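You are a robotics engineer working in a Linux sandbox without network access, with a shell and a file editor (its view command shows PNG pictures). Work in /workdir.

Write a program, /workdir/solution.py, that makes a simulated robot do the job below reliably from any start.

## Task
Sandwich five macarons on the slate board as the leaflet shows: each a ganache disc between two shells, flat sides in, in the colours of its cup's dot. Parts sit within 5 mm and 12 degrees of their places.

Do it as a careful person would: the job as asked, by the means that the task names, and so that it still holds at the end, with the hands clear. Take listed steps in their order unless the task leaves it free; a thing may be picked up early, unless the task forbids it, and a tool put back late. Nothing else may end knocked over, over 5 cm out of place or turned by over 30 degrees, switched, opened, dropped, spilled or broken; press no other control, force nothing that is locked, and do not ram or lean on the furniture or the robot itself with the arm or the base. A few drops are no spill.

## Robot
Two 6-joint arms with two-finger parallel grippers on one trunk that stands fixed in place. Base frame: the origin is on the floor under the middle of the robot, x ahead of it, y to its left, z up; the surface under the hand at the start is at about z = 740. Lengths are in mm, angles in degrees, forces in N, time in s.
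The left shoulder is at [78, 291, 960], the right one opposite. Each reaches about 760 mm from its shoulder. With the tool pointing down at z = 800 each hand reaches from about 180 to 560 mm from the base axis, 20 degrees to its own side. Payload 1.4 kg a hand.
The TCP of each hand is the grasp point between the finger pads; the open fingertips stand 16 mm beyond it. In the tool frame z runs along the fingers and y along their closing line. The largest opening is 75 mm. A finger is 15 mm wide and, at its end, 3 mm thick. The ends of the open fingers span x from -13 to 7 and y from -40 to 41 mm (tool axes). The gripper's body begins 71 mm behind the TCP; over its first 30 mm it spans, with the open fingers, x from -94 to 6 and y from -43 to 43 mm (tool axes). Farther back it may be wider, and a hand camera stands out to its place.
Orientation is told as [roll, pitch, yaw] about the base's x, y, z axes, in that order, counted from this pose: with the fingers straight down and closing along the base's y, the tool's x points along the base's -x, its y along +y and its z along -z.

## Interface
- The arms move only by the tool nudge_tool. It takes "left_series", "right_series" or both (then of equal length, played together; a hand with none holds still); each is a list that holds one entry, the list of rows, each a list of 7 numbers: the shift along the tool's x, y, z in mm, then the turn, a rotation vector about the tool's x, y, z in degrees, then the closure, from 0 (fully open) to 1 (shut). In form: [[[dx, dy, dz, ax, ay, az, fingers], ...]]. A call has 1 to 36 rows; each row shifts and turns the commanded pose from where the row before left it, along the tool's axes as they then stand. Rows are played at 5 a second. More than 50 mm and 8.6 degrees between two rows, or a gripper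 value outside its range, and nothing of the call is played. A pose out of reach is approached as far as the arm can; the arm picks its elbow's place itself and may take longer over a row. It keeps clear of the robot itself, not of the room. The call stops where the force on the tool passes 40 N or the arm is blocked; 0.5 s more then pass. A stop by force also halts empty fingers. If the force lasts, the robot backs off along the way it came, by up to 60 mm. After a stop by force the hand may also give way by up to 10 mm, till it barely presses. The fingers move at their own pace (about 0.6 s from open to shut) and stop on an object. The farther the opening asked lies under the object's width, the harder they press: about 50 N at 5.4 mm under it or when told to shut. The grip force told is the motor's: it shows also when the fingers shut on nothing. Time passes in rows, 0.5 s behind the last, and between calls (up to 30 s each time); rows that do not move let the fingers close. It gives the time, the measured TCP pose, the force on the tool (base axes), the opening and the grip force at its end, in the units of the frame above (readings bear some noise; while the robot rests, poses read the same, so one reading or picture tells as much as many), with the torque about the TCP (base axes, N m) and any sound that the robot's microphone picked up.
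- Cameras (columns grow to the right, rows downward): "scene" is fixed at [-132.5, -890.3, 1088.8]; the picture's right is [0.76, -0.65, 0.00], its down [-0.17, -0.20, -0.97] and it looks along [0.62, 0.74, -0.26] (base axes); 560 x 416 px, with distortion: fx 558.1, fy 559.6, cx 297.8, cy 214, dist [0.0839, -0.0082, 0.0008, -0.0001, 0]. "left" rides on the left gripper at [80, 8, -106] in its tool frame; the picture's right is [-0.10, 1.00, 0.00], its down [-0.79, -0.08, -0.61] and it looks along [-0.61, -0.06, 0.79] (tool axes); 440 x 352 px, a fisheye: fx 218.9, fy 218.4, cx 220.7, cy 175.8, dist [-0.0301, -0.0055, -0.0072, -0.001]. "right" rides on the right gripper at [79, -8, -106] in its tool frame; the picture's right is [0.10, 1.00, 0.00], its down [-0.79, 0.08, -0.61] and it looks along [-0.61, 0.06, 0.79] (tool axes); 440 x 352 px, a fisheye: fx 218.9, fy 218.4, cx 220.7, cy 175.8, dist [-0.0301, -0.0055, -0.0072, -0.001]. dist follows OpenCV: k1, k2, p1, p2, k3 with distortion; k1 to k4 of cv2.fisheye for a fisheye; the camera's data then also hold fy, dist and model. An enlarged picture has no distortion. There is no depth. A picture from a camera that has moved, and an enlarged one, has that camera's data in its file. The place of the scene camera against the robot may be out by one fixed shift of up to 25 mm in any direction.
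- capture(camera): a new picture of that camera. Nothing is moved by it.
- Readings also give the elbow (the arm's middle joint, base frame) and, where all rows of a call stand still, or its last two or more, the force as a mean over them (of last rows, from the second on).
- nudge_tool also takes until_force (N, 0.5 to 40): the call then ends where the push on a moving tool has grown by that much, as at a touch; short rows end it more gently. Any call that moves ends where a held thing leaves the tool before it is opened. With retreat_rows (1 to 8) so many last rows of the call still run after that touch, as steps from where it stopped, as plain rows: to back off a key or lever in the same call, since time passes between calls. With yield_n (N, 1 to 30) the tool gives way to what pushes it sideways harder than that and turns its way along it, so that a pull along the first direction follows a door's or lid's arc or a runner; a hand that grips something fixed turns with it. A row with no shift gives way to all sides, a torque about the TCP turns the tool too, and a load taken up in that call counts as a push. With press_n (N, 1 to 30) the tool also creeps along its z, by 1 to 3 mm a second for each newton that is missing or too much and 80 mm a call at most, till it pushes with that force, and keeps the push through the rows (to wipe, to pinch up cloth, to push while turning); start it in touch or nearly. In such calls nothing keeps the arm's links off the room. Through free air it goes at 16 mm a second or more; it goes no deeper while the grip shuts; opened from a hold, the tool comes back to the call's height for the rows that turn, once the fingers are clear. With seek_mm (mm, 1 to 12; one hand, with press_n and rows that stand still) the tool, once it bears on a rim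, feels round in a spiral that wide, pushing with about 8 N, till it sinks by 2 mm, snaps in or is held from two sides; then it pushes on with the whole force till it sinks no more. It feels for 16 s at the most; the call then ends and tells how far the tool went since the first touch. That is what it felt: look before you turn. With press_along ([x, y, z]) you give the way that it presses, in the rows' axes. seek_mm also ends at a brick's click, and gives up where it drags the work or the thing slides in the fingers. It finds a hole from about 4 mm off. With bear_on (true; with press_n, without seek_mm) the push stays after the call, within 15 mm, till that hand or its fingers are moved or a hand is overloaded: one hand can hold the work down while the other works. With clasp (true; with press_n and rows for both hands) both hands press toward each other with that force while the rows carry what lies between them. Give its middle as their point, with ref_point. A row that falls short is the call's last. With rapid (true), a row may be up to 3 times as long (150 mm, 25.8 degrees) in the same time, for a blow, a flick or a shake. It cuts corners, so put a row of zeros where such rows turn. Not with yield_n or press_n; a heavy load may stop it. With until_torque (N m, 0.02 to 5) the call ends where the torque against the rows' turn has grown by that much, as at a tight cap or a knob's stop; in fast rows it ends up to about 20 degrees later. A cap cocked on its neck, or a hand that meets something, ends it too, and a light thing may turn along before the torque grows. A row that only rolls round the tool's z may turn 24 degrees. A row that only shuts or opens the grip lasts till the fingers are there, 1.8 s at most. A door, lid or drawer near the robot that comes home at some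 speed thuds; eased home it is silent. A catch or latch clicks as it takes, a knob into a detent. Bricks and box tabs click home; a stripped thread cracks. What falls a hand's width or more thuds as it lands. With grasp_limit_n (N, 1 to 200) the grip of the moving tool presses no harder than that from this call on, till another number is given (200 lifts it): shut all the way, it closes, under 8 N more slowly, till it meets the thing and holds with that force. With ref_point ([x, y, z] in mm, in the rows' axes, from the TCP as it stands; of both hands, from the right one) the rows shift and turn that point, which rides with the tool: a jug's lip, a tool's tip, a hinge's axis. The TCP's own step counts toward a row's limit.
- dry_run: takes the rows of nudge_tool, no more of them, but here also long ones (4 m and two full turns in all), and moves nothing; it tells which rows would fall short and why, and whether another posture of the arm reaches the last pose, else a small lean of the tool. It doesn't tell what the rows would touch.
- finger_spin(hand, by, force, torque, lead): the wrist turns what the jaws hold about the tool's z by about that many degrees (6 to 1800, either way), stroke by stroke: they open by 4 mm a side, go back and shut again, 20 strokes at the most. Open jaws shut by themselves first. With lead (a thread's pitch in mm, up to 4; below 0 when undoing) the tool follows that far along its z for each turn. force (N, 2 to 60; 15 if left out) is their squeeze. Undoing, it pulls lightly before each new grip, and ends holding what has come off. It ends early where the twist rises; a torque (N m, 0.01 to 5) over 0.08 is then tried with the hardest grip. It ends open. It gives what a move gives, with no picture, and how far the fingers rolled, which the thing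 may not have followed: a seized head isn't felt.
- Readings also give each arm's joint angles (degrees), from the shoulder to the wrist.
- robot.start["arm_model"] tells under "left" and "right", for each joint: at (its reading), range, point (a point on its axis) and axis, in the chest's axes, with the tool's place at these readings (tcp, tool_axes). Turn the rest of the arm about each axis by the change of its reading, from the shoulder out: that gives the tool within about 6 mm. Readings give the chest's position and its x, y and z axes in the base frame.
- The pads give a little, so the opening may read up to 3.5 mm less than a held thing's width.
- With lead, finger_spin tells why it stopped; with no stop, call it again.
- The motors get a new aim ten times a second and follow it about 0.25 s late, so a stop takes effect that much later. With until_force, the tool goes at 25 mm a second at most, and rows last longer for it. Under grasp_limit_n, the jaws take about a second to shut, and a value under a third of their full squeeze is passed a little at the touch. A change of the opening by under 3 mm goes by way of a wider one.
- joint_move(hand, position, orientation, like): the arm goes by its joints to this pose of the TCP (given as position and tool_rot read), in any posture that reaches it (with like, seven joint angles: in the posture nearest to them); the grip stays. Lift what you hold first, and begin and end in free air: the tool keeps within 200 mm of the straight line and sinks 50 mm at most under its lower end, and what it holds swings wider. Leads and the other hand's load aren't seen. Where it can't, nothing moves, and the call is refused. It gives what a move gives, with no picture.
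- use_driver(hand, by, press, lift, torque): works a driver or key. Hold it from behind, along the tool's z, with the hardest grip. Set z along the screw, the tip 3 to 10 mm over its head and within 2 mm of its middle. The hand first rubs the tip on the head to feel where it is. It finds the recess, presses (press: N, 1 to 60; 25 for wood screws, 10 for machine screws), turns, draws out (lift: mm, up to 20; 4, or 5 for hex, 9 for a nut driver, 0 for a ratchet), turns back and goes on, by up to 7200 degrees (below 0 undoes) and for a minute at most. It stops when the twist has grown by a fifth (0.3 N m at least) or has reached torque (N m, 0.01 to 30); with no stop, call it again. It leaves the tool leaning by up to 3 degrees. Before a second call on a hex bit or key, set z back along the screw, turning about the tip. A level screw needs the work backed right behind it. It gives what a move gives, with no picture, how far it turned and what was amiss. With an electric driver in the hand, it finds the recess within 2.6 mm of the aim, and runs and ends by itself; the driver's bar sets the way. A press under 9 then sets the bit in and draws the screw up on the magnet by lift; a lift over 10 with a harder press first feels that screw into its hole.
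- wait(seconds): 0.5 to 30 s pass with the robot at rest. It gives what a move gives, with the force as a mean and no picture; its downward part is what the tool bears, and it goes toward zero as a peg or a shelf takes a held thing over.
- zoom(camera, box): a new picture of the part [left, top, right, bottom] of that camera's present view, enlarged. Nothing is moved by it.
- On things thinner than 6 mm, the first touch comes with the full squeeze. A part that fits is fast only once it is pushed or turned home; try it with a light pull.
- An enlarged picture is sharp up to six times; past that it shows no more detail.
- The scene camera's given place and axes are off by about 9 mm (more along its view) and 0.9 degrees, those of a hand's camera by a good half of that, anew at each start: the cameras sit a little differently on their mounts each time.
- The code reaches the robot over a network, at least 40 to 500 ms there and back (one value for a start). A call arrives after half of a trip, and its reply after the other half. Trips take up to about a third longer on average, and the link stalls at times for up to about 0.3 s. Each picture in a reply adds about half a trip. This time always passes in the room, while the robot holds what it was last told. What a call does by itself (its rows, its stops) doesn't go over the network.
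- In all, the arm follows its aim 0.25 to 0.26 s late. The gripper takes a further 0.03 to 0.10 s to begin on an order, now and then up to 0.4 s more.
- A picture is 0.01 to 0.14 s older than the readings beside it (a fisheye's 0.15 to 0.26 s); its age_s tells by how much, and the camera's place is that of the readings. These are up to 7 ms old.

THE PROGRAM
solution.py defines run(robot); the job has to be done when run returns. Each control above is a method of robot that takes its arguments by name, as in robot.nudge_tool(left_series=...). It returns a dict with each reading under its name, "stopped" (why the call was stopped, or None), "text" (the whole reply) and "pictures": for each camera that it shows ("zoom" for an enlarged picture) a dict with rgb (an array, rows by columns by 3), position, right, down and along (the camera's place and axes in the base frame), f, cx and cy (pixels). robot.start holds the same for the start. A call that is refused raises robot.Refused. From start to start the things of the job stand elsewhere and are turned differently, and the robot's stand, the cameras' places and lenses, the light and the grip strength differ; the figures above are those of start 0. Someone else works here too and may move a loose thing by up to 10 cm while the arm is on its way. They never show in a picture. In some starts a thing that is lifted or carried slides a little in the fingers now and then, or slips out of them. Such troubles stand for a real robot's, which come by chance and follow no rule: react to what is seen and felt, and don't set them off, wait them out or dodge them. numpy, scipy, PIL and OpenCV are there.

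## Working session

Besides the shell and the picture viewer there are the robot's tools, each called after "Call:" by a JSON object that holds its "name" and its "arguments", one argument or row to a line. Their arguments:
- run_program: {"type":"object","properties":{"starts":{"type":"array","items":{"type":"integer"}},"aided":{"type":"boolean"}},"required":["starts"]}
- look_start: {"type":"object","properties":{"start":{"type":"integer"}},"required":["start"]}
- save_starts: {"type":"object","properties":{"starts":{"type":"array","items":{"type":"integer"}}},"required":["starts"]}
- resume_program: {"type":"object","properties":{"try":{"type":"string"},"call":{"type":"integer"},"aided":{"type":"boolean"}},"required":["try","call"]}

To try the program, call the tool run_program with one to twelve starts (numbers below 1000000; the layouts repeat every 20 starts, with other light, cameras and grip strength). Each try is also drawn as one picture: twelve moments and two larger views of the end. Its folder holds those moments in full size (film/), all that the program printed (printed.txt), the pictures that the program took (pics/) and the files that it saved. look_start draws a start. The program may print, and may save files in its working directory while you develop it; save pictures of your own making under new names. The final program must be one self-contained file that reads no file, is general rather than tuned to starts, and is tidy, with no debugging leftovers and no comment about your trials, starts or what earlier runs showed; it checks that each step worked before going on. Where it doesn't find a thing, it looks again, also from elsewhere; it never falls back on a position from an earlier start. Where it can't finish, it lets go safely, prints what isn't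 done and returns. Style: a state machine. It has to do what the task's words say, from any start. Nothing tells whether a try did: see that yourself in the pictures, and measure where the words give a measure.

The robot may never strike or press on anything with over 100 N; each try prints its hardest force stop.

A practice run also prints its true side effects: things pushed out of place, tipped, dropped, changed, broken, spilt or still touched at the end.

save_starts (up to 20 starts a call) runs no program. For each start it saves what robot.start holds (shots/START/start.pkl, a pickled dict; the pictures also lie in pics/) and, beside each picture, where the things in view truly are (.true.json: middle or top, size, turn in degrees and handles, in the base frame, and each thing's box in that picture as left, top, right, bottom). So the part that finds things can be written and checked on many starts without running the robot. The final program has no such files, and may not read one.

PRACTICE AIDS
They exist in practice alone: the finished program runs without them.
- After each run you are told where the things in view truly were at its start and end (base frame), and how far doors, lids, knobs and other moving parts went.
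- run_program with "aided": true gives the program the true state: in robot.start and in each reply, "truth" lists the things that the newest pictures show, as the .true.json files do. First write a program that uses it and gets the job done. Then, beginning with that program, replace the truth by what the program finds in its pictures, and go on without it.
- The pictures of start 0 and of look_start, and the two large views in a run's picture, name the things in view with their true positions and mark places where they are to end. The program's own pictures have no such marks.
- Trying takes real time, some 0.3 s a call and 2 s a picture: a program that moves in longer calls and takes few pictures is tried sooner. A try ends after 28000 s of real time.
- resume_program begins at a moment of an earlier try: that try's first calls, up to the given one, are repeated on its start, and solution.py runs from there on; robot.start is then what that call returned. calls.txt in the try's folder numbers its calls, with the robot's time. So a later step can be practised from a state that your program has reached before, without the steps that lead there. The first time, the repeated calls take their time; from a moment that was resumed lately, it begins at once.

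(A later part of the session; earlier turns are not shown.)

```bash
cd /workdir && ls && wc -l src/*.py && cat src/h_job.py
```

```text
build.py
cal1.py
cal2.py
cal3.py
cal4.py
cal5.pkl
cal5.py
cal6.py
ds
ds2.py
dsl.py
ev.py
exp1.py
exp_base.py
f15.pkl
grasps.pkl
harness.py
kin.py
lib.py
log.txt
mont.py
moves.pkl
old
pf.py
pics
pics.py
pn.py
pr.py
replay.py
runs
score.py
shots
show.py
solution.py
sp.pkl
src
start0
story.py
t1.py
t10.py
t11.py
t12.py
t13.py
t14.py
t15.py
t16.py
t17.py
t18.py
t19.py
t2.py
t20.py
t21.py
t22.py
t23.py
t24.py
t25.py
t26.py
t27.py
t28.py
t29.py
t3.py
t30.py
t31.py
t32.py
t33.py
t34.py
t35.py
t36.py
t37.py
t38.py
t39.py
t4.py
t40.py
t41.py
t42.py
t43.py
t44.py
t45.py
t46.py
t47.py
t48.py
t49.py
t5.py
t50.py
t51.py
t52.py
t53.py
t54.py
t55.py
t56.py
t57.py
t58.py
t59.py
t6.py
t60.py
t61.py
t62.py
t63.py
t64.py
t65.py
t66.py
t67.py
t68.py
t69.py
t7.py
t70.py
t71.py
t72.py
t73.py
t74.py
t75.py
t76.py
t8.py
t80.py
t81.py
t82.py
t83.py
t84.py
t85.py
t86.py
t9.py
tab.py
v
views.pkl
vis.py
x_dry.py
x_fault.py
x_flip.py
x_hunt.py
x_lag.py
x_lean.py
x_slip.py
   126 src/a_head.py
   102 src/b_geom.py
   415 src/c_vision.py
   135 src/d_calib.py
   140 src/e_hand.py
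   478 src/f_scene.py
   206 src/g_plan.py
   500 src/h_job.py
  2102 total


# ------------------------------------------------------------- state machine

class State(Enum):
    SURVEY = auto()
    CHOOSE = auto()
    APPROACH = auto()
    STRADDLE = auto()
    SWAP = auto()
    GRASP = auto()
    TURN_OVER = auto()
    CARRY = auto()
    AIM = auto()
    CLOSE_IN = auto()
    SET_DOWN = auto()
    RELEASE = auto()
    CHECK = auto()
    SEEK_PART = auto()
    SEEK_BOARD = auto()
    TURN_BACK = auto()
    INSPECT = auto()
    WIND_UP = auto()
    DONE = auto()


class Job:
    """Each state is a method that does one step, checks it and names the next state."""

    def __init__(self, robot):
        self.robot = robot
        self.right, self.left = Hand(robot, 'right'), Hand(robot, 'left')
        self.scene = Scene()
        self.planner = Planner(self.scene, [self.right, self.left])
        self.hand = None            # the one that is away from its parking place
        self.part = self.transfer = None
        self.yaw = 0.0
        self.grip = None            # the held part's middle from the fingertips, in tool axes
        self.origin = None          # where the held part lay
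        self.tries = Counter()
        self.inspected = set()      # cups
        self.given_up = {}          # cup: why

    def run(self):
        state = State.SURVEY
        while state is not State.DONE:
            dbg('==', state.name, self.part and str(self.part))  #dbg
            try:
                state = getattr(self, state.name.lower())()
            except self.robot.Refused as refusal:
                print(f'The robot refused a call: {refusal}')
                state = State.DONE if state is State.WIND_UP else State.WIND_UP
        self.report()

    def report(self):
        if not self.scene.parts:
            print('Not done: the board and the parts were not found.')
        for part in self.scene.parts:
            if not part.placed:
                print(f'Not done: the {part} is not in its place; {self.given_up.get(part.cup, "the work broke off")}.')

    # -- helpers

    def too_often(self, what, limit):
        """Counts a try at something and tells whether it was one too many."""
        self.tries[what] += 1
        return self.tries[what] > limit

    def give_up(self, part, why):
        self.given_up[part.cup] = f'the {part} {why}'
        return State.CHOOSE

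    def travel(self, goal):
        """Go to a stance by a free way.  If that fails, the planner will shun the stance."""
        route = self.planner.route(self.hand, goal, self.part)
        if route is not None and self.hand.move(route):
            return True
        self.planner.failed.append((self.hand, goal))
        return False

    def take_turn(self, hand):
        """Park the other hand before this one works."""
        if self.hand not in (None, hand):
            self.hand.set_opening(FULL_OPENING)
            if not (self.scene.parts and self.travel(self.hand.park)):
                self.hand.move([self.hand.stance().at(self.hand.park.tip[2]), self.hand.park])
        self.hand = hand

    def rise(self):
        stance = self.hand.stance()
        return stance.tip[2] > HOVER_Z - 5 or self.hand.move([stance.at(HOVER_Z)], pace=0.5)

    def try_otherwise(self, stance, state):
        """Back away from a stance that didn't serve, and shun it from now on."""
        self.planner.failed.append((self.hand, stance))
        self.rise()
        return state

    def holds_part(self):
        return self.hand.closure == 1 and -6 < self.hand.opening - DIAMETER[self.part.kind] < 3

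    def lost_part(self):
        """The fingers are empty; the part lies somewhere below them."""
        self.grip = None
        self.part.note_fall()
        self.part.centre = at_height(self.hand.pose()[0], TRAY_Z + HALF_HEIGHT[self.part.kind])
        self.inspected.clear()
        return State.SEEK_PART

    def goal(self):
        return self.scene.place_of(self.part) if self.transfer.spot is None else self.transfer.spot

    def grasp_stance(self):
        pitch = self.transfer.pitch
        return Stance(grasp_tip(self.part.shape, self.part.centre, self.yaw, pitch), self.yaw, pitch)

    def release_stance(self, above):
        pitch = self.transfer.pitch
        return Stance(self.goal() + above * UP - attitude(self.yaw, pitch) @ self.grip, self.yaw, pitch)

    def held_centre(self):
        tip, rot = self.hand.pose()
        return tip + rot @ self.grip

    def observe(self, close_up=True):
        """Take a picture; gives it, the loose parts that it confirms and whether it confirms the board."""
        view = self.hand.look(close_up)
        if self.grip is not None:
            self.part.centre = self.held_centre()
        return view, *self.scene.observe(self.hand, view)

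    def sight_held(self, view):
        """The held part's sighting; it may have slid in the fingers."""
        view.block_out()
        rot, expected = self.hand.pose()[1], self.held_centre()
        for slide in (0, 5, -5, 10):
            sighting = fit_part(view, self.part.shape, expected + rot @ [-slide, 0, 0], 5)
            if sighting and sighting.share > 0.33 and sighting.agreement > 0.65:
                dbg('  held', self.grip, 'miss', rot.T @ (sighting.centre(view) - expected), '%.2f %.2f' % (sighting.share, sighting.agreement), slide)  #dbg
                return replace(sighting, local=sighting.local * HELD_LOOKS)
        dbg('  held: not seen')  #dbg
        return None

    def measure_grip(self, view):
        """Weigh where the part is seen in the fingers against where it was thought to be; gives the sighting."""
        sighting = self.sight_held(view)
        if sighting is not None:
            rot = self.hand.pose()[1]
            weights = sighting.weights @ view.rot.T @ rot
            normal, miss = weights.T @ weights, (sighting.centre(view) - self.held_centre()) @ rot
            self.grip = self.grip + np.linalg.solve(normal + np.diag(1 / GRIP_SPREAD ** 2), normal @ miss)
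        return sighting

    # -- states

    def survey(self):
        """Look round with both hands, calibrate them, and find the leaflet, the board and the parts."""
        if self.too_often('survey', 3):
            return State.WIND_UP
        scene, hands = self.scene, (self.right, self.left)
        elsewhere = (self.tries['survey'] - 1) * np.array([-15.0, 25.0, 15.0])
        scene.cups, scene.parts = [], []
        self.take_turn(self.left)
        self.look_round(self.right, FIRST_LOOKS, elsewhere)
        self.register((0.3, 0.2))
        scene.leaflet = find_leaflet(self.right.model.survey)
        if scene.leaflet is None:
            return State.SURVEY
        shift = elsewhere + (scene.leaflet.centre - NEAR_LEAFLET) * [1, 0.6, 0]
        for hand in hands:
            self.look_round(hand, CLOSE_LOOKS[hand.side], shift)
        things = self.register((0.3, 0.2, 0.15))
        views = self.right.model.survey + self.left.model.survey
        if any(hand.model.fingertips is None for hand in hands) or not scene.read_board(things, views):
            return State.SURVEY
        if len(scene.find_parts(things, scene.parts)) < len(scene.parts) and self.tries['survey'] < 2:
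            return State.SURVEY
        for reach in (7, 4, 3):
            for view in views:
                scene.sight(view, reach)
            for hand in hands:
                hand.model.solve((10, 5, 3, 3))
            scene.adopt_marks()
        scene.leaflet = find_leaflet(self.right.model.survey) or scene.leaflet
        dbg([(c.shell, c.ganache) for c in scene.cups], scene.board, [h.model.flaws for h in hands])  #dbg
        return State.CHOOSE

    def look_round(self, hand, stances, shift):
        self.take_turn(hand)
        model = hand.model
        for numbers in stances:
            stance = stance_of(*numbers)
            hand.move([replace(stance, tip=stance.tip + shift)], rest=2)
            model.survey.append(hand.look())
            if stance.pitch >= 25:
                model.survey.append(hand.look(close_up=True))
        close_ups = [view for view in model.survey if view.fisheye is None]
        model.fingertips = find_fingertips(close_ups, model.mount_pos, model.mount_rot)

    def register(self, slacks):
        """Calibrate both hands roughly from the round things in their pictures; gives those things."""
        views = self.right.model.survey + self.left.model.survey
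        for slack in slacks:
            for view in views:
                view.block_out()
            things = gather(views, slack)
            self.right.model.solve()
            self.left.model.solve()
        return things

    def choose(self):
        """Take the easiest part of the lowest open layer, unless one has to be laid aside first."""
        waiting = [part for part in self.scene.parts if not part.placed and part.cup not in self.given_up]
        if not waiting:
            return State.INSPECT
        layer = [part for part in waiting if part.kind == waiting[0].kind]
        strays = [part for part in waiting if self.scene.wants_free_spot(part, layer)]
        transfers = (list(filter(None, (self.planner.transfer(part, aside=True) for part in strays)))
                     or list(filter(None, (self.planner.turning(part) if part.inverted else self.planner.transfer(part)
                                           for part in layer if part.centre is not None and not part.leans))))
        if not transfers:
            self.part = layer[0]
            if self.part.centre is None:
                return self.give_up(self.part, 'was not found')
            if self.too_often(('reach', self.part), 2):
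                return self.give_up(self.part, 'is out of reach')
            return State.SEEK_PART
        transfer = min(transfers, key=lambda t: t.cost + (t.hand is not self.hand) - 2 * (t.part is self.part))
        dbg('  plan', transfer.part, transfer.hand.side, transfer.pitch, transfer.spot, transfer.cost)  #dbg
        if self.too_often(transfer.part, 20):
            return self.give_up(transfer.part, 'could not be brought there')
        self.take_turn(transfer.hand)
        self.part, self.transfer = transfer.part, transfer
        return State.STRADDLE if self.part.leans else State.APPROACH

    def approach(self):
        """Bring the open fingers just over the part, looking at it on the way down."""
        hand, part = self.hand, self.part
        self.yaw = self.planner.best_yaw(hand, part, part.centre, self.transfer.pitch)
        hand.set_opening(DIAMETER[part.kind] + OPEN_BY)
        if self.yaw is None or not self.travel(self.grasp_stance().at(HOVER_Z)):
            return State.CHOOSE
        view, seen, _ = self.observe()
        if part not in seen:
            if self.scene.find_leaning(view, part):
                return State.CHOOSE
            return self.try_otherwise(self.grasp_stance(), State.SEEK_PART)
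        if norm(part.centre - self.scene.place_of(part)) < GOOD_WITHIN and not part.inverted:
            return State.CHECK
        if self.scene.shows_side(part):
            part.note_side(view)
            dbg('  side', part.flat)  #dbg
            if part.tumbled and (abs(part.flat) > 0.6 or self.too_often(('side', part), 4)):
                part.tumbled = False
                return State.CHOOSE
        if self.scene.look_alike(part) or self.scene.may_be_upside_down(part):
            return State.SWAP
        if self.scene.note_ledges(view, part):
            dbg('  ledge', self.scene.ledge_distance(part.centre))  #dbg
            return State.CHOOSE
        over = self.grasp_stance().at(part.centre[2] + viewing_height(self.transfer.pitch))
        if not hand.move([over], pace=0.4):
            return self.try_otherwise(over, State.CHOOSE)
        if part not in self.observe()[1]:
            return self.try_otherwise(over, State.SEEK_PART)
        return State.SWAP if self.scene.look_alike(part) else State.GRASP

    def straddle(self):
        """Bring the open fingers just over a part that leans on something, measuring it anew on the way."""
        hand, part = self.hand, self.part
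        hand.set_opening(DIAMETER[part.kind] + OPEN_BY)
        for height in (HOVER_Z + 15, HOVER_Z):
            self.yaw = self.planner.best_yaw(hand, part, part.centre, self.transfer.pitch)
            if self.yaw is None or not self.travel(self.grasp_stance().at(height)):
                return State.CHOOSE
            if not self.scene.find_leaning(self.observe()[0], part):
                return self.try_otherwise(self.grasp_stance(), State.SEEK_PART)
        over = self.grasp_stance().at(part.centre[2] + 8 + viewing_height(self.transfer.pitch))
        if not hand.move([over], pace=0.4):
            return self.try_otherwise(over, State.CHOOSE)
        if not self.scene.find_leaning(self.observe()[0], part):
            return self.try_otherwise(over, State.SEEK_PART)
        return State.GRASP

    def swap(self):
        """The thing has another part's colour, or the wrong side up: the two change roles, or it gets another look.

        A shell that still shows the wrong side after that has to be turned over."""
        part, other = self.part, self.scene.look_alike(self.part)
        self.rise()
        if self.too_often(('swap', part), 7):
            return self.give_up(part, 'lies the wrong side up')
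        if other is None and part.shows_wrong_side and self.tries['swap', part] > 2:
            part.inverted = True
            return State.CHOOSE
        other = other or self.scene.twin_of(part)
        if other is None:
            return self.try_otherwise(self.grasp_stance(), State.CHOOSE)
        part.swap_with(other)
        return State.CHOOSE

    def grasp(self):
        """Go down round the part, shut gently and lift it.  A hand whose fingers have slid off goes deeper."""
        hand, part, stance = self.hand, self.part, self.grasp_stance()
        stance = stance.at(stance.tip[2] - 0.8 * min(self.tries['slid off', hand], 2))
        hand.ease_down(stance.at(stance.tip[2] - LEANING_DEPTH * part.leans))
        miss = hand.pose()[0] - stance.tip
        if norm(miss[:2]) > 3.5 or miss[2] > 3.3:
            return self.try_otherwise(stance, State.CHOOSE)
        hand.grip(0)
        tip, rot = hand.pose()
        if self.holds_part():
            self.rise()
        if not self.holds_part():
            self.tries['slid off', hand] += 1
            hand.grip(DIAMETER[part.kind] + OPEN_BY)
            return self.try_otherwise(stance, State.SEEK_PART)
        if not part.leans and abs(part.centre[2] - HALF_HEIGHT[part.kind] - TRAY_Z) < 1:
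            self.scene.free_spots.append(at_height(part.centre, TRAY_Z))
        self.grip, self.origin = (part.centre - tip) @ rot * [1, 0, 1], part.centre
        part.mark = part.tilt = None
        return State.TURN_OVER if self.transfer.turn_over else State.CARRY

    def turn_over(self):
        """Stand the shell on its edge on a free spot and tip it over; the next look at it tells if that worked."""
        hand, part, pitch = self.hand, self.part, TURNING_PITCHES[1]
        yaw = self.planner.best_yaw(hand, part, self.transfer.spot + 15 * UP, pitch)
        if yaw is None:
            return State.TURN_BACK
        middle = at_height(self.transfer.spot, TRAY_Z + DIAMETER[part.kind] / 2) - TURNING_WAY * heading(yaw)
        standing = Stance(middle - attitude(yaw, pitch) @ self.grip, yaw, pitch)
        for stance in (standing.at(HOVER_Z + 10), standing.at(standing.tip[2] + 15)):
            arrived = self.travel(stance)
            if not self.holds_part():
                return self.lost_part()
            if not arrived:
                return State.TURN_BACK
            self.observe(close_up=False)
        hand.ease_down(standing, heights=(0,))
        hand.drag(TURNING_WAY * heading(yaw), TURNING_FORCES[self.tries['turn', part] % len(TURNING_FORCES)])
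        self.tries['turn', part] += 1
        hand.grip(DIAMETER[part.kind] + OPEN_BY)
        return self.lost_part()

    def carry(self):
        """Bring the part over its goal."""
        self.rise()
        self.yaw = self.planner.best_yaw(self.hand, self.part, self.goal(), self.transfer.pitch)
        arrived = self.holds_part() and self.yaw is not None and self.travel(self.release_stance(0).at(HOVER_Z))
        if not self.holds_part():
            return self.lost_part()
        if not arrived:
            return State.TURN_BACK if self.yaw is None or self.too_often(('carry', self.part), 3) else State.CARRY
        return State.AIM

    def aim(self):
        """See the goal, what already lies there, and the part in the fingers."""
        view, _, board_seen = self.observe()
        if self.transfer.spot is None:
            if not board_seen:
                return State.SEEK_BOARD
            stack = self.part.cup.stack
            if stack and not self.scene.lies_right(view, stack[-1]) and not self.too_often(('below', self.part), 2):
                below = stack.pop()
                below.put_at(below.centre)
                return State.TURN_BACK
        self.measure_grip(view)
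        return State.CLOSE_IN

    def close_in(self):
        """Bring the part just over its goal, and see both once more."""
        over = self.release_stance(viewing_height(self.transfer.pitch))
        arrived = self.hand.move([over], pace=0.4)
        if not self.holds_part():
            return self.lost_part()
        if not arrived:
            return self.try_otherwise(over, State.TURN_BACK if self.too_often(('carry', self.part), 3) else State.CARRY)
        view, _, board_seen = self.observe()
        self.measure_grip(view)
        return State.SET_DOWN if board_seen or self.transfer.spot is not None else State.SEEK_BOARD

    def set_down(self):
        """Lower the part onto its goal and see whether it is in the right place; if not, lift it a little."""
        hand, part = self.hand, self.part
        hand.ease_down(self.release_stance(0), SET_HEIGHTS[part.kind])
        if not self.holds_part():
            return self.lost_part()
        view = self.observe()[0]
        sighting, centre, goal = self.measure_grip(view), self.held_centre(), self.goal()
        tip, rot = hand.pose()
        if sighting is not None:
            centre = sighting.centre_at(view, goal[2] if part.kind == 'ganache' else max(goal[2], centre[2]))[0]
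        dbg('  rests', centre - goal, 'by grip', self.held_centre() - goal, true_offset(part))  #dbg
        part.centre = at_height(centre, goal[2])
        if self.transfer.spot is not None or gap(centre, goal) < AIM_WITHIN or self.too_often(('set', part), 2):
            return State.RELEASE
        self.grip = (centre - tip) @ rot
        hand.move([hand.stance().at(tip[2] + 14)], pace=0.4)
        return State.CLOSE_IN

    def release(self):
        """Open and lift the empty fingers."""
        self.hand.grip(DIAMETER[self.part.kind] + 10)
        self.grip = None
        self.part.put_at(self.part.centre)
        self.rise()
        return State.CHECK

    def check(self):
        """See that the part lies where it should; if not, it counts as loose again."""
        part = self.part
        view, seen, board_seen = self.observe()
        if part not in seen:
            return State.SEEK_PART
        if self.transfer.spot is not None:
            return State.CHOOSE
        if not board_seen:
            return State.SEEK_BOARD
        part.note_side(view)
        if part.kind == 'lower' and part.shows_wrong_side:
            return State.SWAP
        off = gap(part.centre, self.scene.place_of(part))
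        dbg('  check', part.centre - self.scene.place_of(part), part.flat, true_offset(part))  #dbg
        if off < GOOD_WITHIN or off < ALLOWED and self.too_often(('mend', part), 2):
            part.mark = None
            part.cup.stack.append(part)
        return State.CHOOSE

    def seek_part(self):
        """Look for a part from one place after another, till it is seen where the fingers can take it."""
        scene, part = self.scene, self.part
        self.rise()
        self.hand.set_opening(FULL_OPENING)
        for hand, stance in self.planner.lookouts(part.centre, self.hand):
            self.take_turn(hand)
            self.travel(stance)
            view, seen, board_seen = self.observe(close_up=False)
            if not board_seen:
                scene.find_board(view)
            if ((part in seen or scene.find_strays(view, seen, part)) and self.planner.can_take(part)
                    or scene.find_leaning(view, part) and self.planner.can_take(part)):
                return State.CHOOSE
        return self.give_up(part, 'is out of sight or out of reach')

    def seek_board(self):
        """Look for the board, which isn't where it was thought to be."""
        hand, holding = self.hand, self.grip is not None
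        self.rise()
        if not self.too_often(('board', self.part), 4):
            for other, stance in self.planner.lookouts(self.scene.place_of(self.part), hand):
                if holding and other is not hand:
                    continue
                self.take_turn(other)
                self.travel(replace(stance, pitch=self.transfer.pitch) if holding else stance)
                if holding and not self.holds_part():
                    return self.lost_part()
                if self.scene.find_board(other.look()):
                    return State.CARRY if holding else State.SEEK_PART
        self.give_up(self.part, 'could not be aimed at its cup')
        return State.TURN_BACK if holding else State.CHOOSE

    def turn_back(self):
        """The goal can't be had with this hold: bring the part to a free spot, or else back to where it lay."""
        if self.too_often(('back', self.part), 4):
            return State.WIND_UP
        spot = self.planner.resting_spot(self.hand, self.part, self.transfer.pitch)
        self.transfer.spot = self.origin if spot is None else spot
        self.tries['carry', self.part] = 0
        return State.CARRY

    def inspect(self):
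        """Look once more at the top of every stack."""
        cup = next((cup for cup in self.scene.cups if cup not in self.inspected and cup not in self.given_up), None)
        if cup is None:
            return State.WIND_UP
        self.inspected.add(cup)
        transfer = self.planner.transfer(cup.stack[-1])
        if transfer is None:
            return State.INSPECT
        self.take_turn(transfer.hand)
        self.part, self.transfer = transfer.part, replace(transfer, spot=None)
        self.yaw = self.planner.best_yaw(self.hand, self.part, self.part.centre, transfer.pitch)
        if not self.travel(self.grasp_stance().at(HOVER_Z + 15)):
            return State.INSPECT
        cup.stack.pop().put_at(self.part.centre)
        return State.CHECK

    def wind_up(self):
        """Put down what is still held, and park."""
        if self.grip is not None and self.holds_part():
            self.hand.ease_down(self.hand.stance().at(TABLE_Z))
            self.hand.grip(DIAMETER[self.part.kind] + 10)
        if self.hand is not None:
            self.rise()
            self.take_turn(None)
        return State.DONE


def run(robot):
    Job(robot).run()
```

```bash
cd /workdir && cat src/f_scene.py
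```

```text
# --------------------------------------------------------------------- scene

@dataclass(eq=False)
class Cup:
    """A cup, the colours that its dot asks for, and the parts in it from the bottom up."""
    offset: float
    shell: str
    ganache: str
    stack: list = field(default_factory=list)

    def colour_of(self, kind):
        return self.ganache if kind == 'ganache' else self.shell


@dataclass(eq=False)
class Part:
    kind: str
    cup: Cup
    centre: np.ndarray = None
    mark: Mark = None               # while it lies loose and level
    tilt: np.ndarray = None         # while it leans on something
    flat: float = 0.0               # from -1, seen dome up, to 1, seen flat side up
    tumbled: bool = False           # it has fallen, and its upper side hasn't been made out since
    inverted: bool = False          # known to lie the wrong side up
    colour: np.ndarray = None       # as last seen from close by

    @property
    def name(self):
        return self.cup.colour_of(self.kind)

    @property
    def placed(self):
        return self in self.cup.stack

    @property
    def leans(self):
        return self.tilt is not None

    @property
    def shape(self):
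        """What it is seen and held as; a leaning shell is held as deep as an upper one."""
        if self.leans and self.kind == 'lower':
            return 'upper'
        return TURNED_OVER[self.kind] if self.inverted else self.kind

    @property
    def shows_wrong_side(self):
        return FLAT_UP[self.kind] * self.flat < -SIDE_CLEAR

    def __str__(self):
        return f'{self.name} ' + ('ganache' if self.kind == 'ganache' else f'{self.kind} shell')

    def put_at(self, centre):
        self.centre, self.mark, self.tilt = centre, Mark(at_height(centre, 0)), None

    def note_fall(self):
        self.flat, self.tumbled, self.inverted = 0.0, True, False

    def note_side(self, view):
        """Weigh what this picture tells of a shell's upper side against what was thought of it."""
        if self.kind != 'ganache':
            self.flat = float(np.clip(0.4 * self.flat + flatness(view, self.centre, self.colour), -1, 1))

    def swap_with(self, other):
        self.centre, other.centre = other.centre, self.centre
        self.mark, other.mark = other.mark, self.mark
        self.tumbled, other.tumbled = other.tumbled, self.tumbled
        self.inverted = other.inverted = False
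        self.flat, other.flat = 0.0, self.flat


def on_mark(mark, spot):
    """A spot of a mark's own frame in the base frame."""
    return mark.centre + spot @ turn(mark.yaw * UP).T


def off_mark(mark, point):
    """A point of the base frame in a mark's own frame."""
    return (point - mark.centre) @ turn(mark.yaw * UP)


def board_spot(sort, offset):
    """A rim's or a dot's place in the board's frame, whose x axis runs through the cups."""
    return np.array([offset, -DOT_OFFSET if sort == 'dot' else 0.0, USUAL_Z[sort]])


def overlay(pairs, tolerance, allowed=lambda shift, yaw: 0.0):
    """The level motion that takes the most first points of these pairs onto their second points.

    Gives it as a mark, with the indexes of the pairs that it fits.  allowed rates the motions."""
    if len(pairs) < 2:
        return None, []
    a, b = (np.array([complex(*pair[k][:2]) for pair in pairs]) for k in (0, 1))
    i, j = np.triu_indices(len(pairs), 1)
    usable = (np.abs(a[i] - a[j]) > 30) & (np.abs(np.abs(a[i] - a[j]) - np.abs(b[i] - b[j])) < tolerance)
    i, j = i[usable], j[usable]
    spin = np.exp(1j * np.angle((b[i] - b[j]) / (a[i] - a[j])))
    moved = (a - (a[i] + a[j])[:, None] / 2) * spin[:, None] + (b[i] + b[j])[:, None] / 2
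    votes = np.maximum(1 - (np.abs(moved - b) / tolerance) ** 2, 0).sum(1)
    votes = votes + allowed(np.abs(moved - a).mean(1), np.degrees(np.angle(spin)))
    if not len(votes) or votes.max() < 1:
        return None, []
    fits = np.nonzero(np.abs(moved[votes.argmax()] - b) < tolerance)[0]
    a, b = a[fits], b[fits]
    spin = np.exp(1j * np.angle(np.sum((b - b.mean()) * np.conj(a - a.mean()))))
    shift = b.mean() - a.mean() * spin
    return Mark(np.array([shift.real, shift.imag, 0.0]), float(np.degrees(np.angle(spin)))), fits


def gather(views, slack):
    """Sort the blobs of these views into things: a mark for each, with its (view, blob) finds."""
    things = {}
    for view in views:
        blobs = find_blobs(view, slack)
        pairs = [(blob, mark) for blob in blobs for mark, ((_, first), *_) in things.items()
                 if blob.sort == first.sort and akin(blob.colour, first.colour)
                 and gap(blob.centre, mark.centre) < 300 * slack]
        motion, _ = overlay([(blob.centre, mark.centre) for blob, mark in pairs], 60 * slack,
                            lambda shift, yaw: -shift / 40 - np.abs(yaw) / 8)
        view.sightings = []
        for blob in blobs:
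            place = at_height(blob.centre if motion is None else on_mark(motion, blob.centre), 0)
            near = [mark for other, mark in pairs if other is blob and gap(place, mark.centre) < 70 * slack]
            mark = min(near, key=lambda m: gap(place, m.centre), default=Mark(place))
            things.setdefault(mark, []).append((view, blob))
            view.sightings.append(rough_sighting(view, blob, mark))
    return things


def find_leaflet(views):
    """The middle of the leaflet's lower edge and the way its back faces: a light sheet's width on the dark table."""
    step = 3.0
    xs, ys = np.arange(200, 800, step), np.arange(-700, 350, step)
    plane = np.stack(np.broadcast_arrays(xs, ys[:, None], TABLE_Z), -1)
    layers = []
    for view in views:
        pixels = view.pixels(plane)
        dark = 0.3 * np.percentile(view.rgb, 97)
        layers.append((np.log(np.maximum(view.colours(pixels).mean(2), dark)).astype(np.float32),
                       np.pad(view.shows(pixels)[4:-4, 4:-4], 4).astype(np.float32)))
    width = int(2 * LEAFLET_HALF_WIDTH / step)
    best, middle = (0.45, None), np.array([len(xs), len(ys)]) / 2
    for yaw in range(-36, 37, 2):
        warp = cv2.getRotationMatrix2D(middle, yaw, 1)
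        rise, seen = 0, 0.05
        for layer in layers:
            light, shown = (cv2.warpAffine(image, warp, (len(xs), len(ys))) for image in layer)
            both = cv2.erode(shown, np.ones((1, 9)), borderValue=0) > 0.99
            change = cv2.blur(np.roll(light, -2, 1) - np.roll(light, 2, 1), (3, 1))
            rise, seen = rise + np.clip(change / 0.6, 0, 1) * both, seen + both
        edge = (rise / seen).astype(np.float32)
        ends = cv2.blur(edge, (1, 12))
        score = cv2.blur(edge, (1, width), borderType=cv2.BORDER_CONSTANT)
        score -= 0.4 * sum(np.roll(ends, way * (width // 2 + 8), 0) for way in (1, -1))
        row, column = np.unravel_index(score.argmax(), score.shape)
        if score[row, column] > best[0]:
            x, y = cv2.invertAffineTransform(warp) @ [column, row, 1] * step + [xs[0], ys[0]]
            best = score[row, column], Mark(np.array([x, y, 0.0]), float(yaw))
            second = score[:, np.abs(np.arange(len(xs)) - column) > 10].max()  #dbg
    dbg('leaflet', best[1] and ('%.2f %.2f' % (best[0], second), best[1].centre, best[1].yaw))  #dbg
    return best[1]


def is_sound(sighting, view, guess, reach, least_share):
    """Whether an outline fit really found a thing of the right size near the guess."""
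    if sighting is None or sighting.share < least_share or sighting.agreement < LEAST_AGREEMENT:
        return False
    centre, surprise = sighting.centre_at(view, guess[2])
    return gap(centre, guess) < 1.6 * reach and abs(surprise) < 5


def looks_like(rgb, name, margin=1.0):
    """Whether no other colour of its sort fits better by more than this margin."""
    rivals = SHELL_COLOURS if name in SHELL_COLOURS else GANACHE_COLOURS
    return unlikeness(rgb, name) < margin + min(2.5, *(unlikeness(rgb, rival) for rival in rivals))


def fit_part(view, kind, guess, reach):
    """Fit a part's outline as level, unless it fits clearly better when tilted."""
    level = fit_outline(view, kind, guess, reach)
    if level is None or level.agreement > 0.85:
        return level
    tilted = fit_outline(view, kind, guess, reach, slant=6)
    return tilted if tilted and tilted.agreement > level.agreement + 0.1 else level


def sight_part(view, part, reach):
    """The part's sighting near its known place, if its size and colour are right."""
    sighting = fit_part(view, part.shape, part.centre, reach)
    sound = is_sound(sighting, view, part.centre, reach, 0.45) and looks_like(sighting.colour, part.name, 2.6)
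    return sighting if sound else None


class Disc:
    """What some pictures tell of a loose disc that has no name yet."""

    def __init__(self, mark, finds):
        finds = sorted(finds, key=lambda find: -find[0].pixels_per_mm(find[1].centre))
        self.view, blob = finds[0]
        self.pixel = self.view.pixels(at_height(mark.centre, USUAL_Z['disc']))
        self.colours = [blob.colour for _, blob in finds[:5]]
        ground = self.view.colour_around(blob.centre, 0.75 * blob.width)
        self.on_dark = ground is not None and ground.mean() < 0.55 * np.percentile(self.view.rgb, 97)
        self.flat = float(np.clip(sum(self._flatness(*find) for find in finds), -1, 1))

    @staticmethod
    def _flatness(view, blob):
        sighting = fit_outline(view, 'lower', blob.centre, 6)
        if not is_sound(sighting, view, blob.centre, 6, 0.45):
            return 0.0
        return flatness(view, sighting.centre_at(view, blob.centre[2])[0], sighting.colour)

    def centre_at(self, z):
        return self.view.on_plane(self.pixel, z)

    def doubt(self, part, may_have_moved):
        """How much speaks against this being that part.  Glare pales some colours, so the best one counts most."""
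        unlike = [unlikeness(colour, part.name) for colour in self.colours]
        way = 0 if part.centre is None else gap(self.centre_at(part.centre[2]), part.centre)
        if way > 20 and not may_have_moved:
            return MOST_DOUBT
        return ((np.mean(unlike) + min(unlike)) / 2 + max(-FLAT_UP[part.kind] * self.flat, 0) * may_have_moved
                + 1 / len(unlike) + min(way / 150, 1))


class Scene:
    """What is known of the leaflet, the board and the parts."""

    def __init__(self):
        self.leaflet = self.board = self.board_mark = None
        self.cups, self.parts = [], []
        self.free_spots = []
        self.ledges = np.zeros((0, 3))      # points on the trays' edges, where these run close to a part

    def place_of(self, part):
        return on_mark(self.board, np.array([part.cup.offset, 0.0, STACK_Z[part.kind]]))

    def slate_distance(self, points):
        return box_distance(off_mark(self.board, points), *SLATE)

    def is_above_work(self, points, carried):
        """From which of these points a carried part would fall on the slate or on another part."""
        near = [np.linalg.norm((points - part.centre)[:, :2], axis=1) < 45
                for part in self.known_parts() if part is not carried]
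        return np.any([self.slate_distance(points * [1, 1, 0]) < 25, *near], 0)

    def ledge_distance(self, points):
        return np.linalg.norm((points[..., None, :] - self.ledges)[..., :2], axis=-1).min(-1, initial=np.inf)

    def note_ledges(self, view, part):
        """Remember a tray's edge that may be in the fingers' way; gives whether it is nearer than was known."""
        known = self.ledge_distance(part.centre)
        if part.centre[2] < SLATE_Z:
            reach = (DIAMETER[part.kind] + OPEN_BY) / 2 + LEDGE_ROOM
            self.ledges = np.vstack([self.ledges, find_ledges(view, part.centre, reach)])
        return self.ledge_distance(part.centre) < known - 3

    def known_parts(self):
        return [part for part in self.parts if part.centre is not None]

    def twin_of(self, part):
        """The other shell of this one's colour, if it lies loose."""
        twins = (other for other in self.parts if other.name == part.name and other is not part and other.mark)
        return next(twins, None)

    def look_alike(self, part):
        """Another loose part of this kind whose colour fits clearly better what was seen in this one's place."""
        best = min((other for other in self.parts if other.mark and other.kind == part.kind),
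                   key=lambda other: unlikeness(part.colour, other.name) - 0.7 * (other is part))
        return None if best is part else best

    def shows_side(self, part):
        """Whether it is a shell whose edge can be made out; on its stack, an upper one's merges with the lower's."""
        return part.kind == 'lower' or part.kind == 'upper' and gap(part.centre, self.place_of(part)) > 15

    def may_be_upside_down(self, part):
        """Whether a shell newly seems to lie the wrong side up; while its twin isn't known, a doubt is enough."""
        if part.tumbled or part.inverted or not self.shows_side(part):
            return False
        twin, wanted = self.twin_of(part), FLAT_UP[part.kind]
        return wanted * part.flat < 0.5 + 0.6 * min(wanted * twin.flat, 0) if twin else part.shows_wrong_side

    def blocks_a_cup(self, part):
        return part.centre is not None and any(gap(part.centre, self.place_of(other)) < 46 for other in self.parts)

    def wants_free_spot(self, part, layer):
        """Whether a part should first be laid aside: it leans, its side isn't known, or it lies in a cup too soon."""
        return part.leans or part.tumbled and self.shows_side(part) or part not in layer and self.blocks_a_cup(part)

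    def block_out(self, view, but=()):
        view.block_out([(part.kind, part.centre) for part in self.known_parts() if part not in but])

    def _on_table(self, things):
        """Leave out what only seems to lie there: the leaflet's print and the neighbours' things."""
        def plausible(mark):
            behind, aside, _ = off_mark(self.leaflet, mark.centre)
            return abs(aside) < 560 and (behind < 0 or abs(aside) > LEAFLET_HALF_WIDTH)
        return {mark: finds for mark, finds in things.items() if plausible(mark)}

    def read_board(self, things, views):
        """Find the board for the first time, by both its rims and its dots, and read the dots."""
        pairs = [(board_spot(finds[0][1].sort, offset), mark.centre) for offset in CUP_OFFSETS
                 for mark, finds in self._on_table(things).items() if finds[0][1].sort != 'disc']
        board, fits = overlay(pairs, 8)
        spots = {tuple(pairs[i][0]) for i in fits}
        rims = sum(z == RIM_Z for _, _, z in spots)
        if min(rims, len(spots) - rims) < 3 or np.ptp([x for x, _, _ in spots]) < np.ptp(CUP_OFFSETS):
            return False
        rings, cores = [], []
        for offset in CUP_OFFSETS:
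            dot = on_mark(board, board_spot('dot', offset))
            readings = []
            for view in sorted(views, key=lambda v: -v.pixels_per_mm(dot)):
                sighting = fit_outline(view, 'dot', dot, 6)
                if len(readings) < 4 and is_sound(sighting, view, dot, 6, 0.7):
                    readings.append([view.colour_around(sighting.centre(view), radius) for radius in (9.5, 2)])
            readings = [reading for reading in readings if all(colour is not None for colour in reading)]
            if not readings:
                return False
            rings.append([ring for ring, _ in readings])
            cores.append([core for _, core in readings])
        self.cups = [Cup(*cup) for cup in zip(CUP_OFFSETS, name_each(rings, SHELL_COLOURS),
                                              name_each(cores, GANACHE_COLOURS))]
        self.parts = [Part(kind, cup) for kind in LAYERS for cup in self.cups]
        self.board, self.board_mark = board, Mark(board.centre, board.yaw)
        return True

    def find_board(self, view):
        """Look for the board anew, by its rims, its dots and what is stacked on it."""
        view.block_out()
        pairs, coloured = [], []
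        for blob in find_blobs(view, 0.2):
            for cup in self.cups:
                if blob.sort == 'disc' and cup.stack and looks_like(blob.colour, cup.stack[-1].name):
                    top = view.on_plane(view.pixels(blob.centre), cup.stack[-1].centre[2])
                    pairs.append((board_spot('rim', cup.offset), top))
                elif blob.sort == 'rim' or blob.sort == 'dot' and looks_like(blob.colour, cup.shell):
                    pairs.append((board_spot(blob.sort, cup.offset), blob.centre))
                else:
                    continue
                coloured.append(blob.sort != 'rim')
        board, fits = overlay(pairs, 7)
        if len(fits) < 3 or not any(coloured[i] for i in fits):
            return False
        if max(gap(on_mark(board, pairs[i][0]), on_mark(self.board, pairs[i][0])) for i in fits) > 5:
            self._shift_board(board)
            self.board_mark = Mark(board.centre, board.yaw)
        return True

    def _shift_board(self, board):
        for part in self.parts:
            if part.placed:
                part.centre = on_mark(board, off_mark(self.board, part.centre))
        self.board = board

    def support_under(self, disc, part):
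        """The height of what a loose disc lies on: another part, the slate, a light tray or the dark table."""
        for other in sorted(self.known_parts(), key=lambda other: -other.centre[2]):
            z = other.centre[2] + HALF_HEIGHT[other.kind]
            if other is not part and gap(disc.centre_at(z + 5), other.centre) < 20:
                return z
        if self.slate_distance(disc.centre_at(SLATE_Z + 5) - 6 * UP) == 0:
            return SLATE_Z
        return TABLE_Z if disc.on_dark else TRAY_Z

    def find_parts(self, things, wanted):
        """Tell which of these things the wanted parts are; gives those that were found."""
        discs = [Disc(mark, finds) for mark, finds in self._on_table(things).items() if finds[0][1].sort == 'disc']
        parts = wanted + [part for part in self.known_parts() if part not in wanted]
        costs = np.reshape([disc.doubt(part, part in wanted) for part in parts for disc in discs], (len(parts), -1))
        if discs and not self.known_parts():
            costs = costs + self._straying(parts, discs, costs)
        found = []
        for row, column in zip(*linear_sum_assignment(np.minimum(costs, MOST_DOUBT))):
            part, disc = parts[row], discs[column]
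            if part in wanted: dbg('  find', part, disc.centre_at(749), '%.2f %.2f' % (costs[row, column], disc.flat))  #dbg
            if part in wanted and costs[row, column] < MOST_DOUBT:
                support = TRAY_Z if part.centre is None else self.support_under(disc, part)
                part.put_at(disc.centre_at(support + HALF_HEIGHT[part.kind]))
                part.flat, part.colour = disc.flat, disc.colours[0]
                found.append(part)
        return found

    @staticmethod
    def _straying(parts, discs, costs):
        """Further doubt for each part and disc: the shells lie together on one tray, the ganache on another."""
        places = np.array([disc.centre_at(USUAL_Z['disc']) for disc in discs])
        likeliest, fillings = places[costs.argmin(1)], np.array([part.kind == 'ganache' for part in parts])
        middles = np.array([np.median(likeliest[fillings == filling], 0) for filling in fillings])
        return np.clip((np.linalg.norm(places - middles[:, None], axis=-1) - TRAY_REACH) / 60, 0, 2)

    def find_strays(self, view, seen, wanted):
        """Look in a wide picture for this part, and for the others that aren't where they were."""
        view.block_out()
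        strays = [part for part in self.known_parts() if part is wanted or part.mark and part not in seen
                  and view.pixels_per_mm(part.centre) > 0.7 and view.shows(view.ring(part.centre, 24)).all()]
        return wanted in self.find_parts(gather([copy(view)], 0.18), strays)

    def find_leaning(self, view, part):
        """Whether this picture shows the part leaning on something; if so, note where and how."""
        self.block_out(view, but=[part])
        for patch in sorted(find_patches(view, part.colour), key=lambda patch: gap(patch, part.centre))[:3]:
            sighting = fit_leaning(view, part.kind, patch)
            dbg('  leaning', patch, sighting and (sighting.centre(view), sighting.tilt, '%.2f %.2f' % (sighting.share, sighting.agreement), looks_like(sighting.colour, part.name)), true_pose(part))  #dbg
            if (sighting and sighting.share > 0.55 and sighting.agreement > (0.72 if part.leans else 0.8)
                    and (part.leans or norm(sighting.tilt) > LEAST_LEAN) and looks_like(sighting.colour, part.name)
                    and TABLE_Z < sighting.centre(view)[2] < HOVER_Z - 10):
                part.centre, part.mark, part.tilt = sighting.centre(view), None, sighting.tilt
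                part.note_fall()
                return True
        return False

    def sight(self, view, reach):
        """Measure the board and the parts in a picture, where they are expected."""
        self.block_out(view)
        found = [(sight_part(view, part, reach), part.mark, part.centre[2] * UP)
                 for part in self.parts if part.mark is not None]
        found += [(sight_part(view, top, reach), self.board_mark, off_mark(self.board, top.centre))
                  for cup in self.cups for top in cup.stack[-1:]]
        for cup, sort in itertools.product(self.cups, ('dot', 'rim')):
            spot = board_spot(sort, cup.offset)
            sighting = fit_outline(view, sort, on_mark(self.board, spot), reach)
            if is_sound(sighting, view, on_mark(self.board, spot), reach, 0.3):
                found.append((sighting, self.board_mark, spot))
        view.sightings = [replace(sighting, mark=mark, spot=spot) for sighting, mark, spot in found if sighting]

    def lies_right(self, view, part):
        """Whether this picture shows a part in its place."""
        sighting, place = sight_part(view, part, 5), self.place_of(part)
        dbg('  below', sighting and sighting.centre_at(view, place[2])[0] - place, true_offset(part))  #dbg
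        return sighting is not None and gap(sighting.centre_at(view, place[2])[0], place) < ALLOWED

    def adopt_marks(self):
        self.board = Mark(self.board_mark.centre, self.board_mark.yaw)
        for part in self.parts:
            if part.mark is not None:
                part.centre = at_height(part.mark.centre, part.centre[2])

    def observe(self, hand, view):
        """Learn from a picture taken at work; gives the loose parts that it confirms, and whether the board too."""
        self.sight(view, 5)
        hand.model.learn(view)
        places = [(sighting, sighting.centre_at(view, sighting.spot[2])[0]) for sighting in view.sightings]
        seen = []
        for part, (sighting, centre) in itertools.product(self.parts, places):
            if sighting.mark is part.mark:
                seen.append(part)
                if view.pixels_per_mm(centre) > 1.2:
                    part.centre, part.colour = centre, sighting.colour
                    if gap(centre, part.mark.centre) > 2.5:
                        part.put_at(centre)
        dbg('  obs', ['%s %.1f' % (p.name[:3] + p.kind[0], p.flat) for p in seen], len(places), 'drift', view.drift[3:], 'z', np.array([s.centre(view)[2] - s.spot[2] for s, _ in places]))  #dbg
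        return seen, self._confirm_board(view, [(s.spot, centre) for s, centre in places if s.mark is self.board_mark])

    def _confirm_board(self, view, pairs):
        """Fit the board to pairs of a spot on it and where that was seen."""
        board, fits = overlay(pairs, 2.5)
        if len(fits) < 2 or not self._colours_agree(view, board):
            return False
        misses = np.array([pairs[i][1] - on_mark(self.board_mark, pairs[i][0]) for i in fits])
        dbg('  board', len(fits), 'of', len(pairs), misses.mean(0), misses.std(0))  #dbg
        if np.linalg.norm(misses, axis=1).max() < 3:
            board = Mark(self.board_mark.centre + misses.mean(0) * [1, 1, 0], self.board_mark.yaw)
        elif len(fits) > 2:
            self.board_mark = Mark(board.centre, board.yaw)
        else:
            return False
        self._shift_board(board)
        return True

    def _colours_agree(self, view, board):
        """Guards against taking one cup for its neighbour."""
        colours = [(view.colour_around(on_mark(board, board_spot('dot', cup.offset)), 9.5, SLATE_Z), cup.shell)
                   for cup in self.cups]
        votes = [looks_like(colour, name) for colour, name in colours if colour is not None]
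        return 2 * sum(votes) >= len(votes)
```

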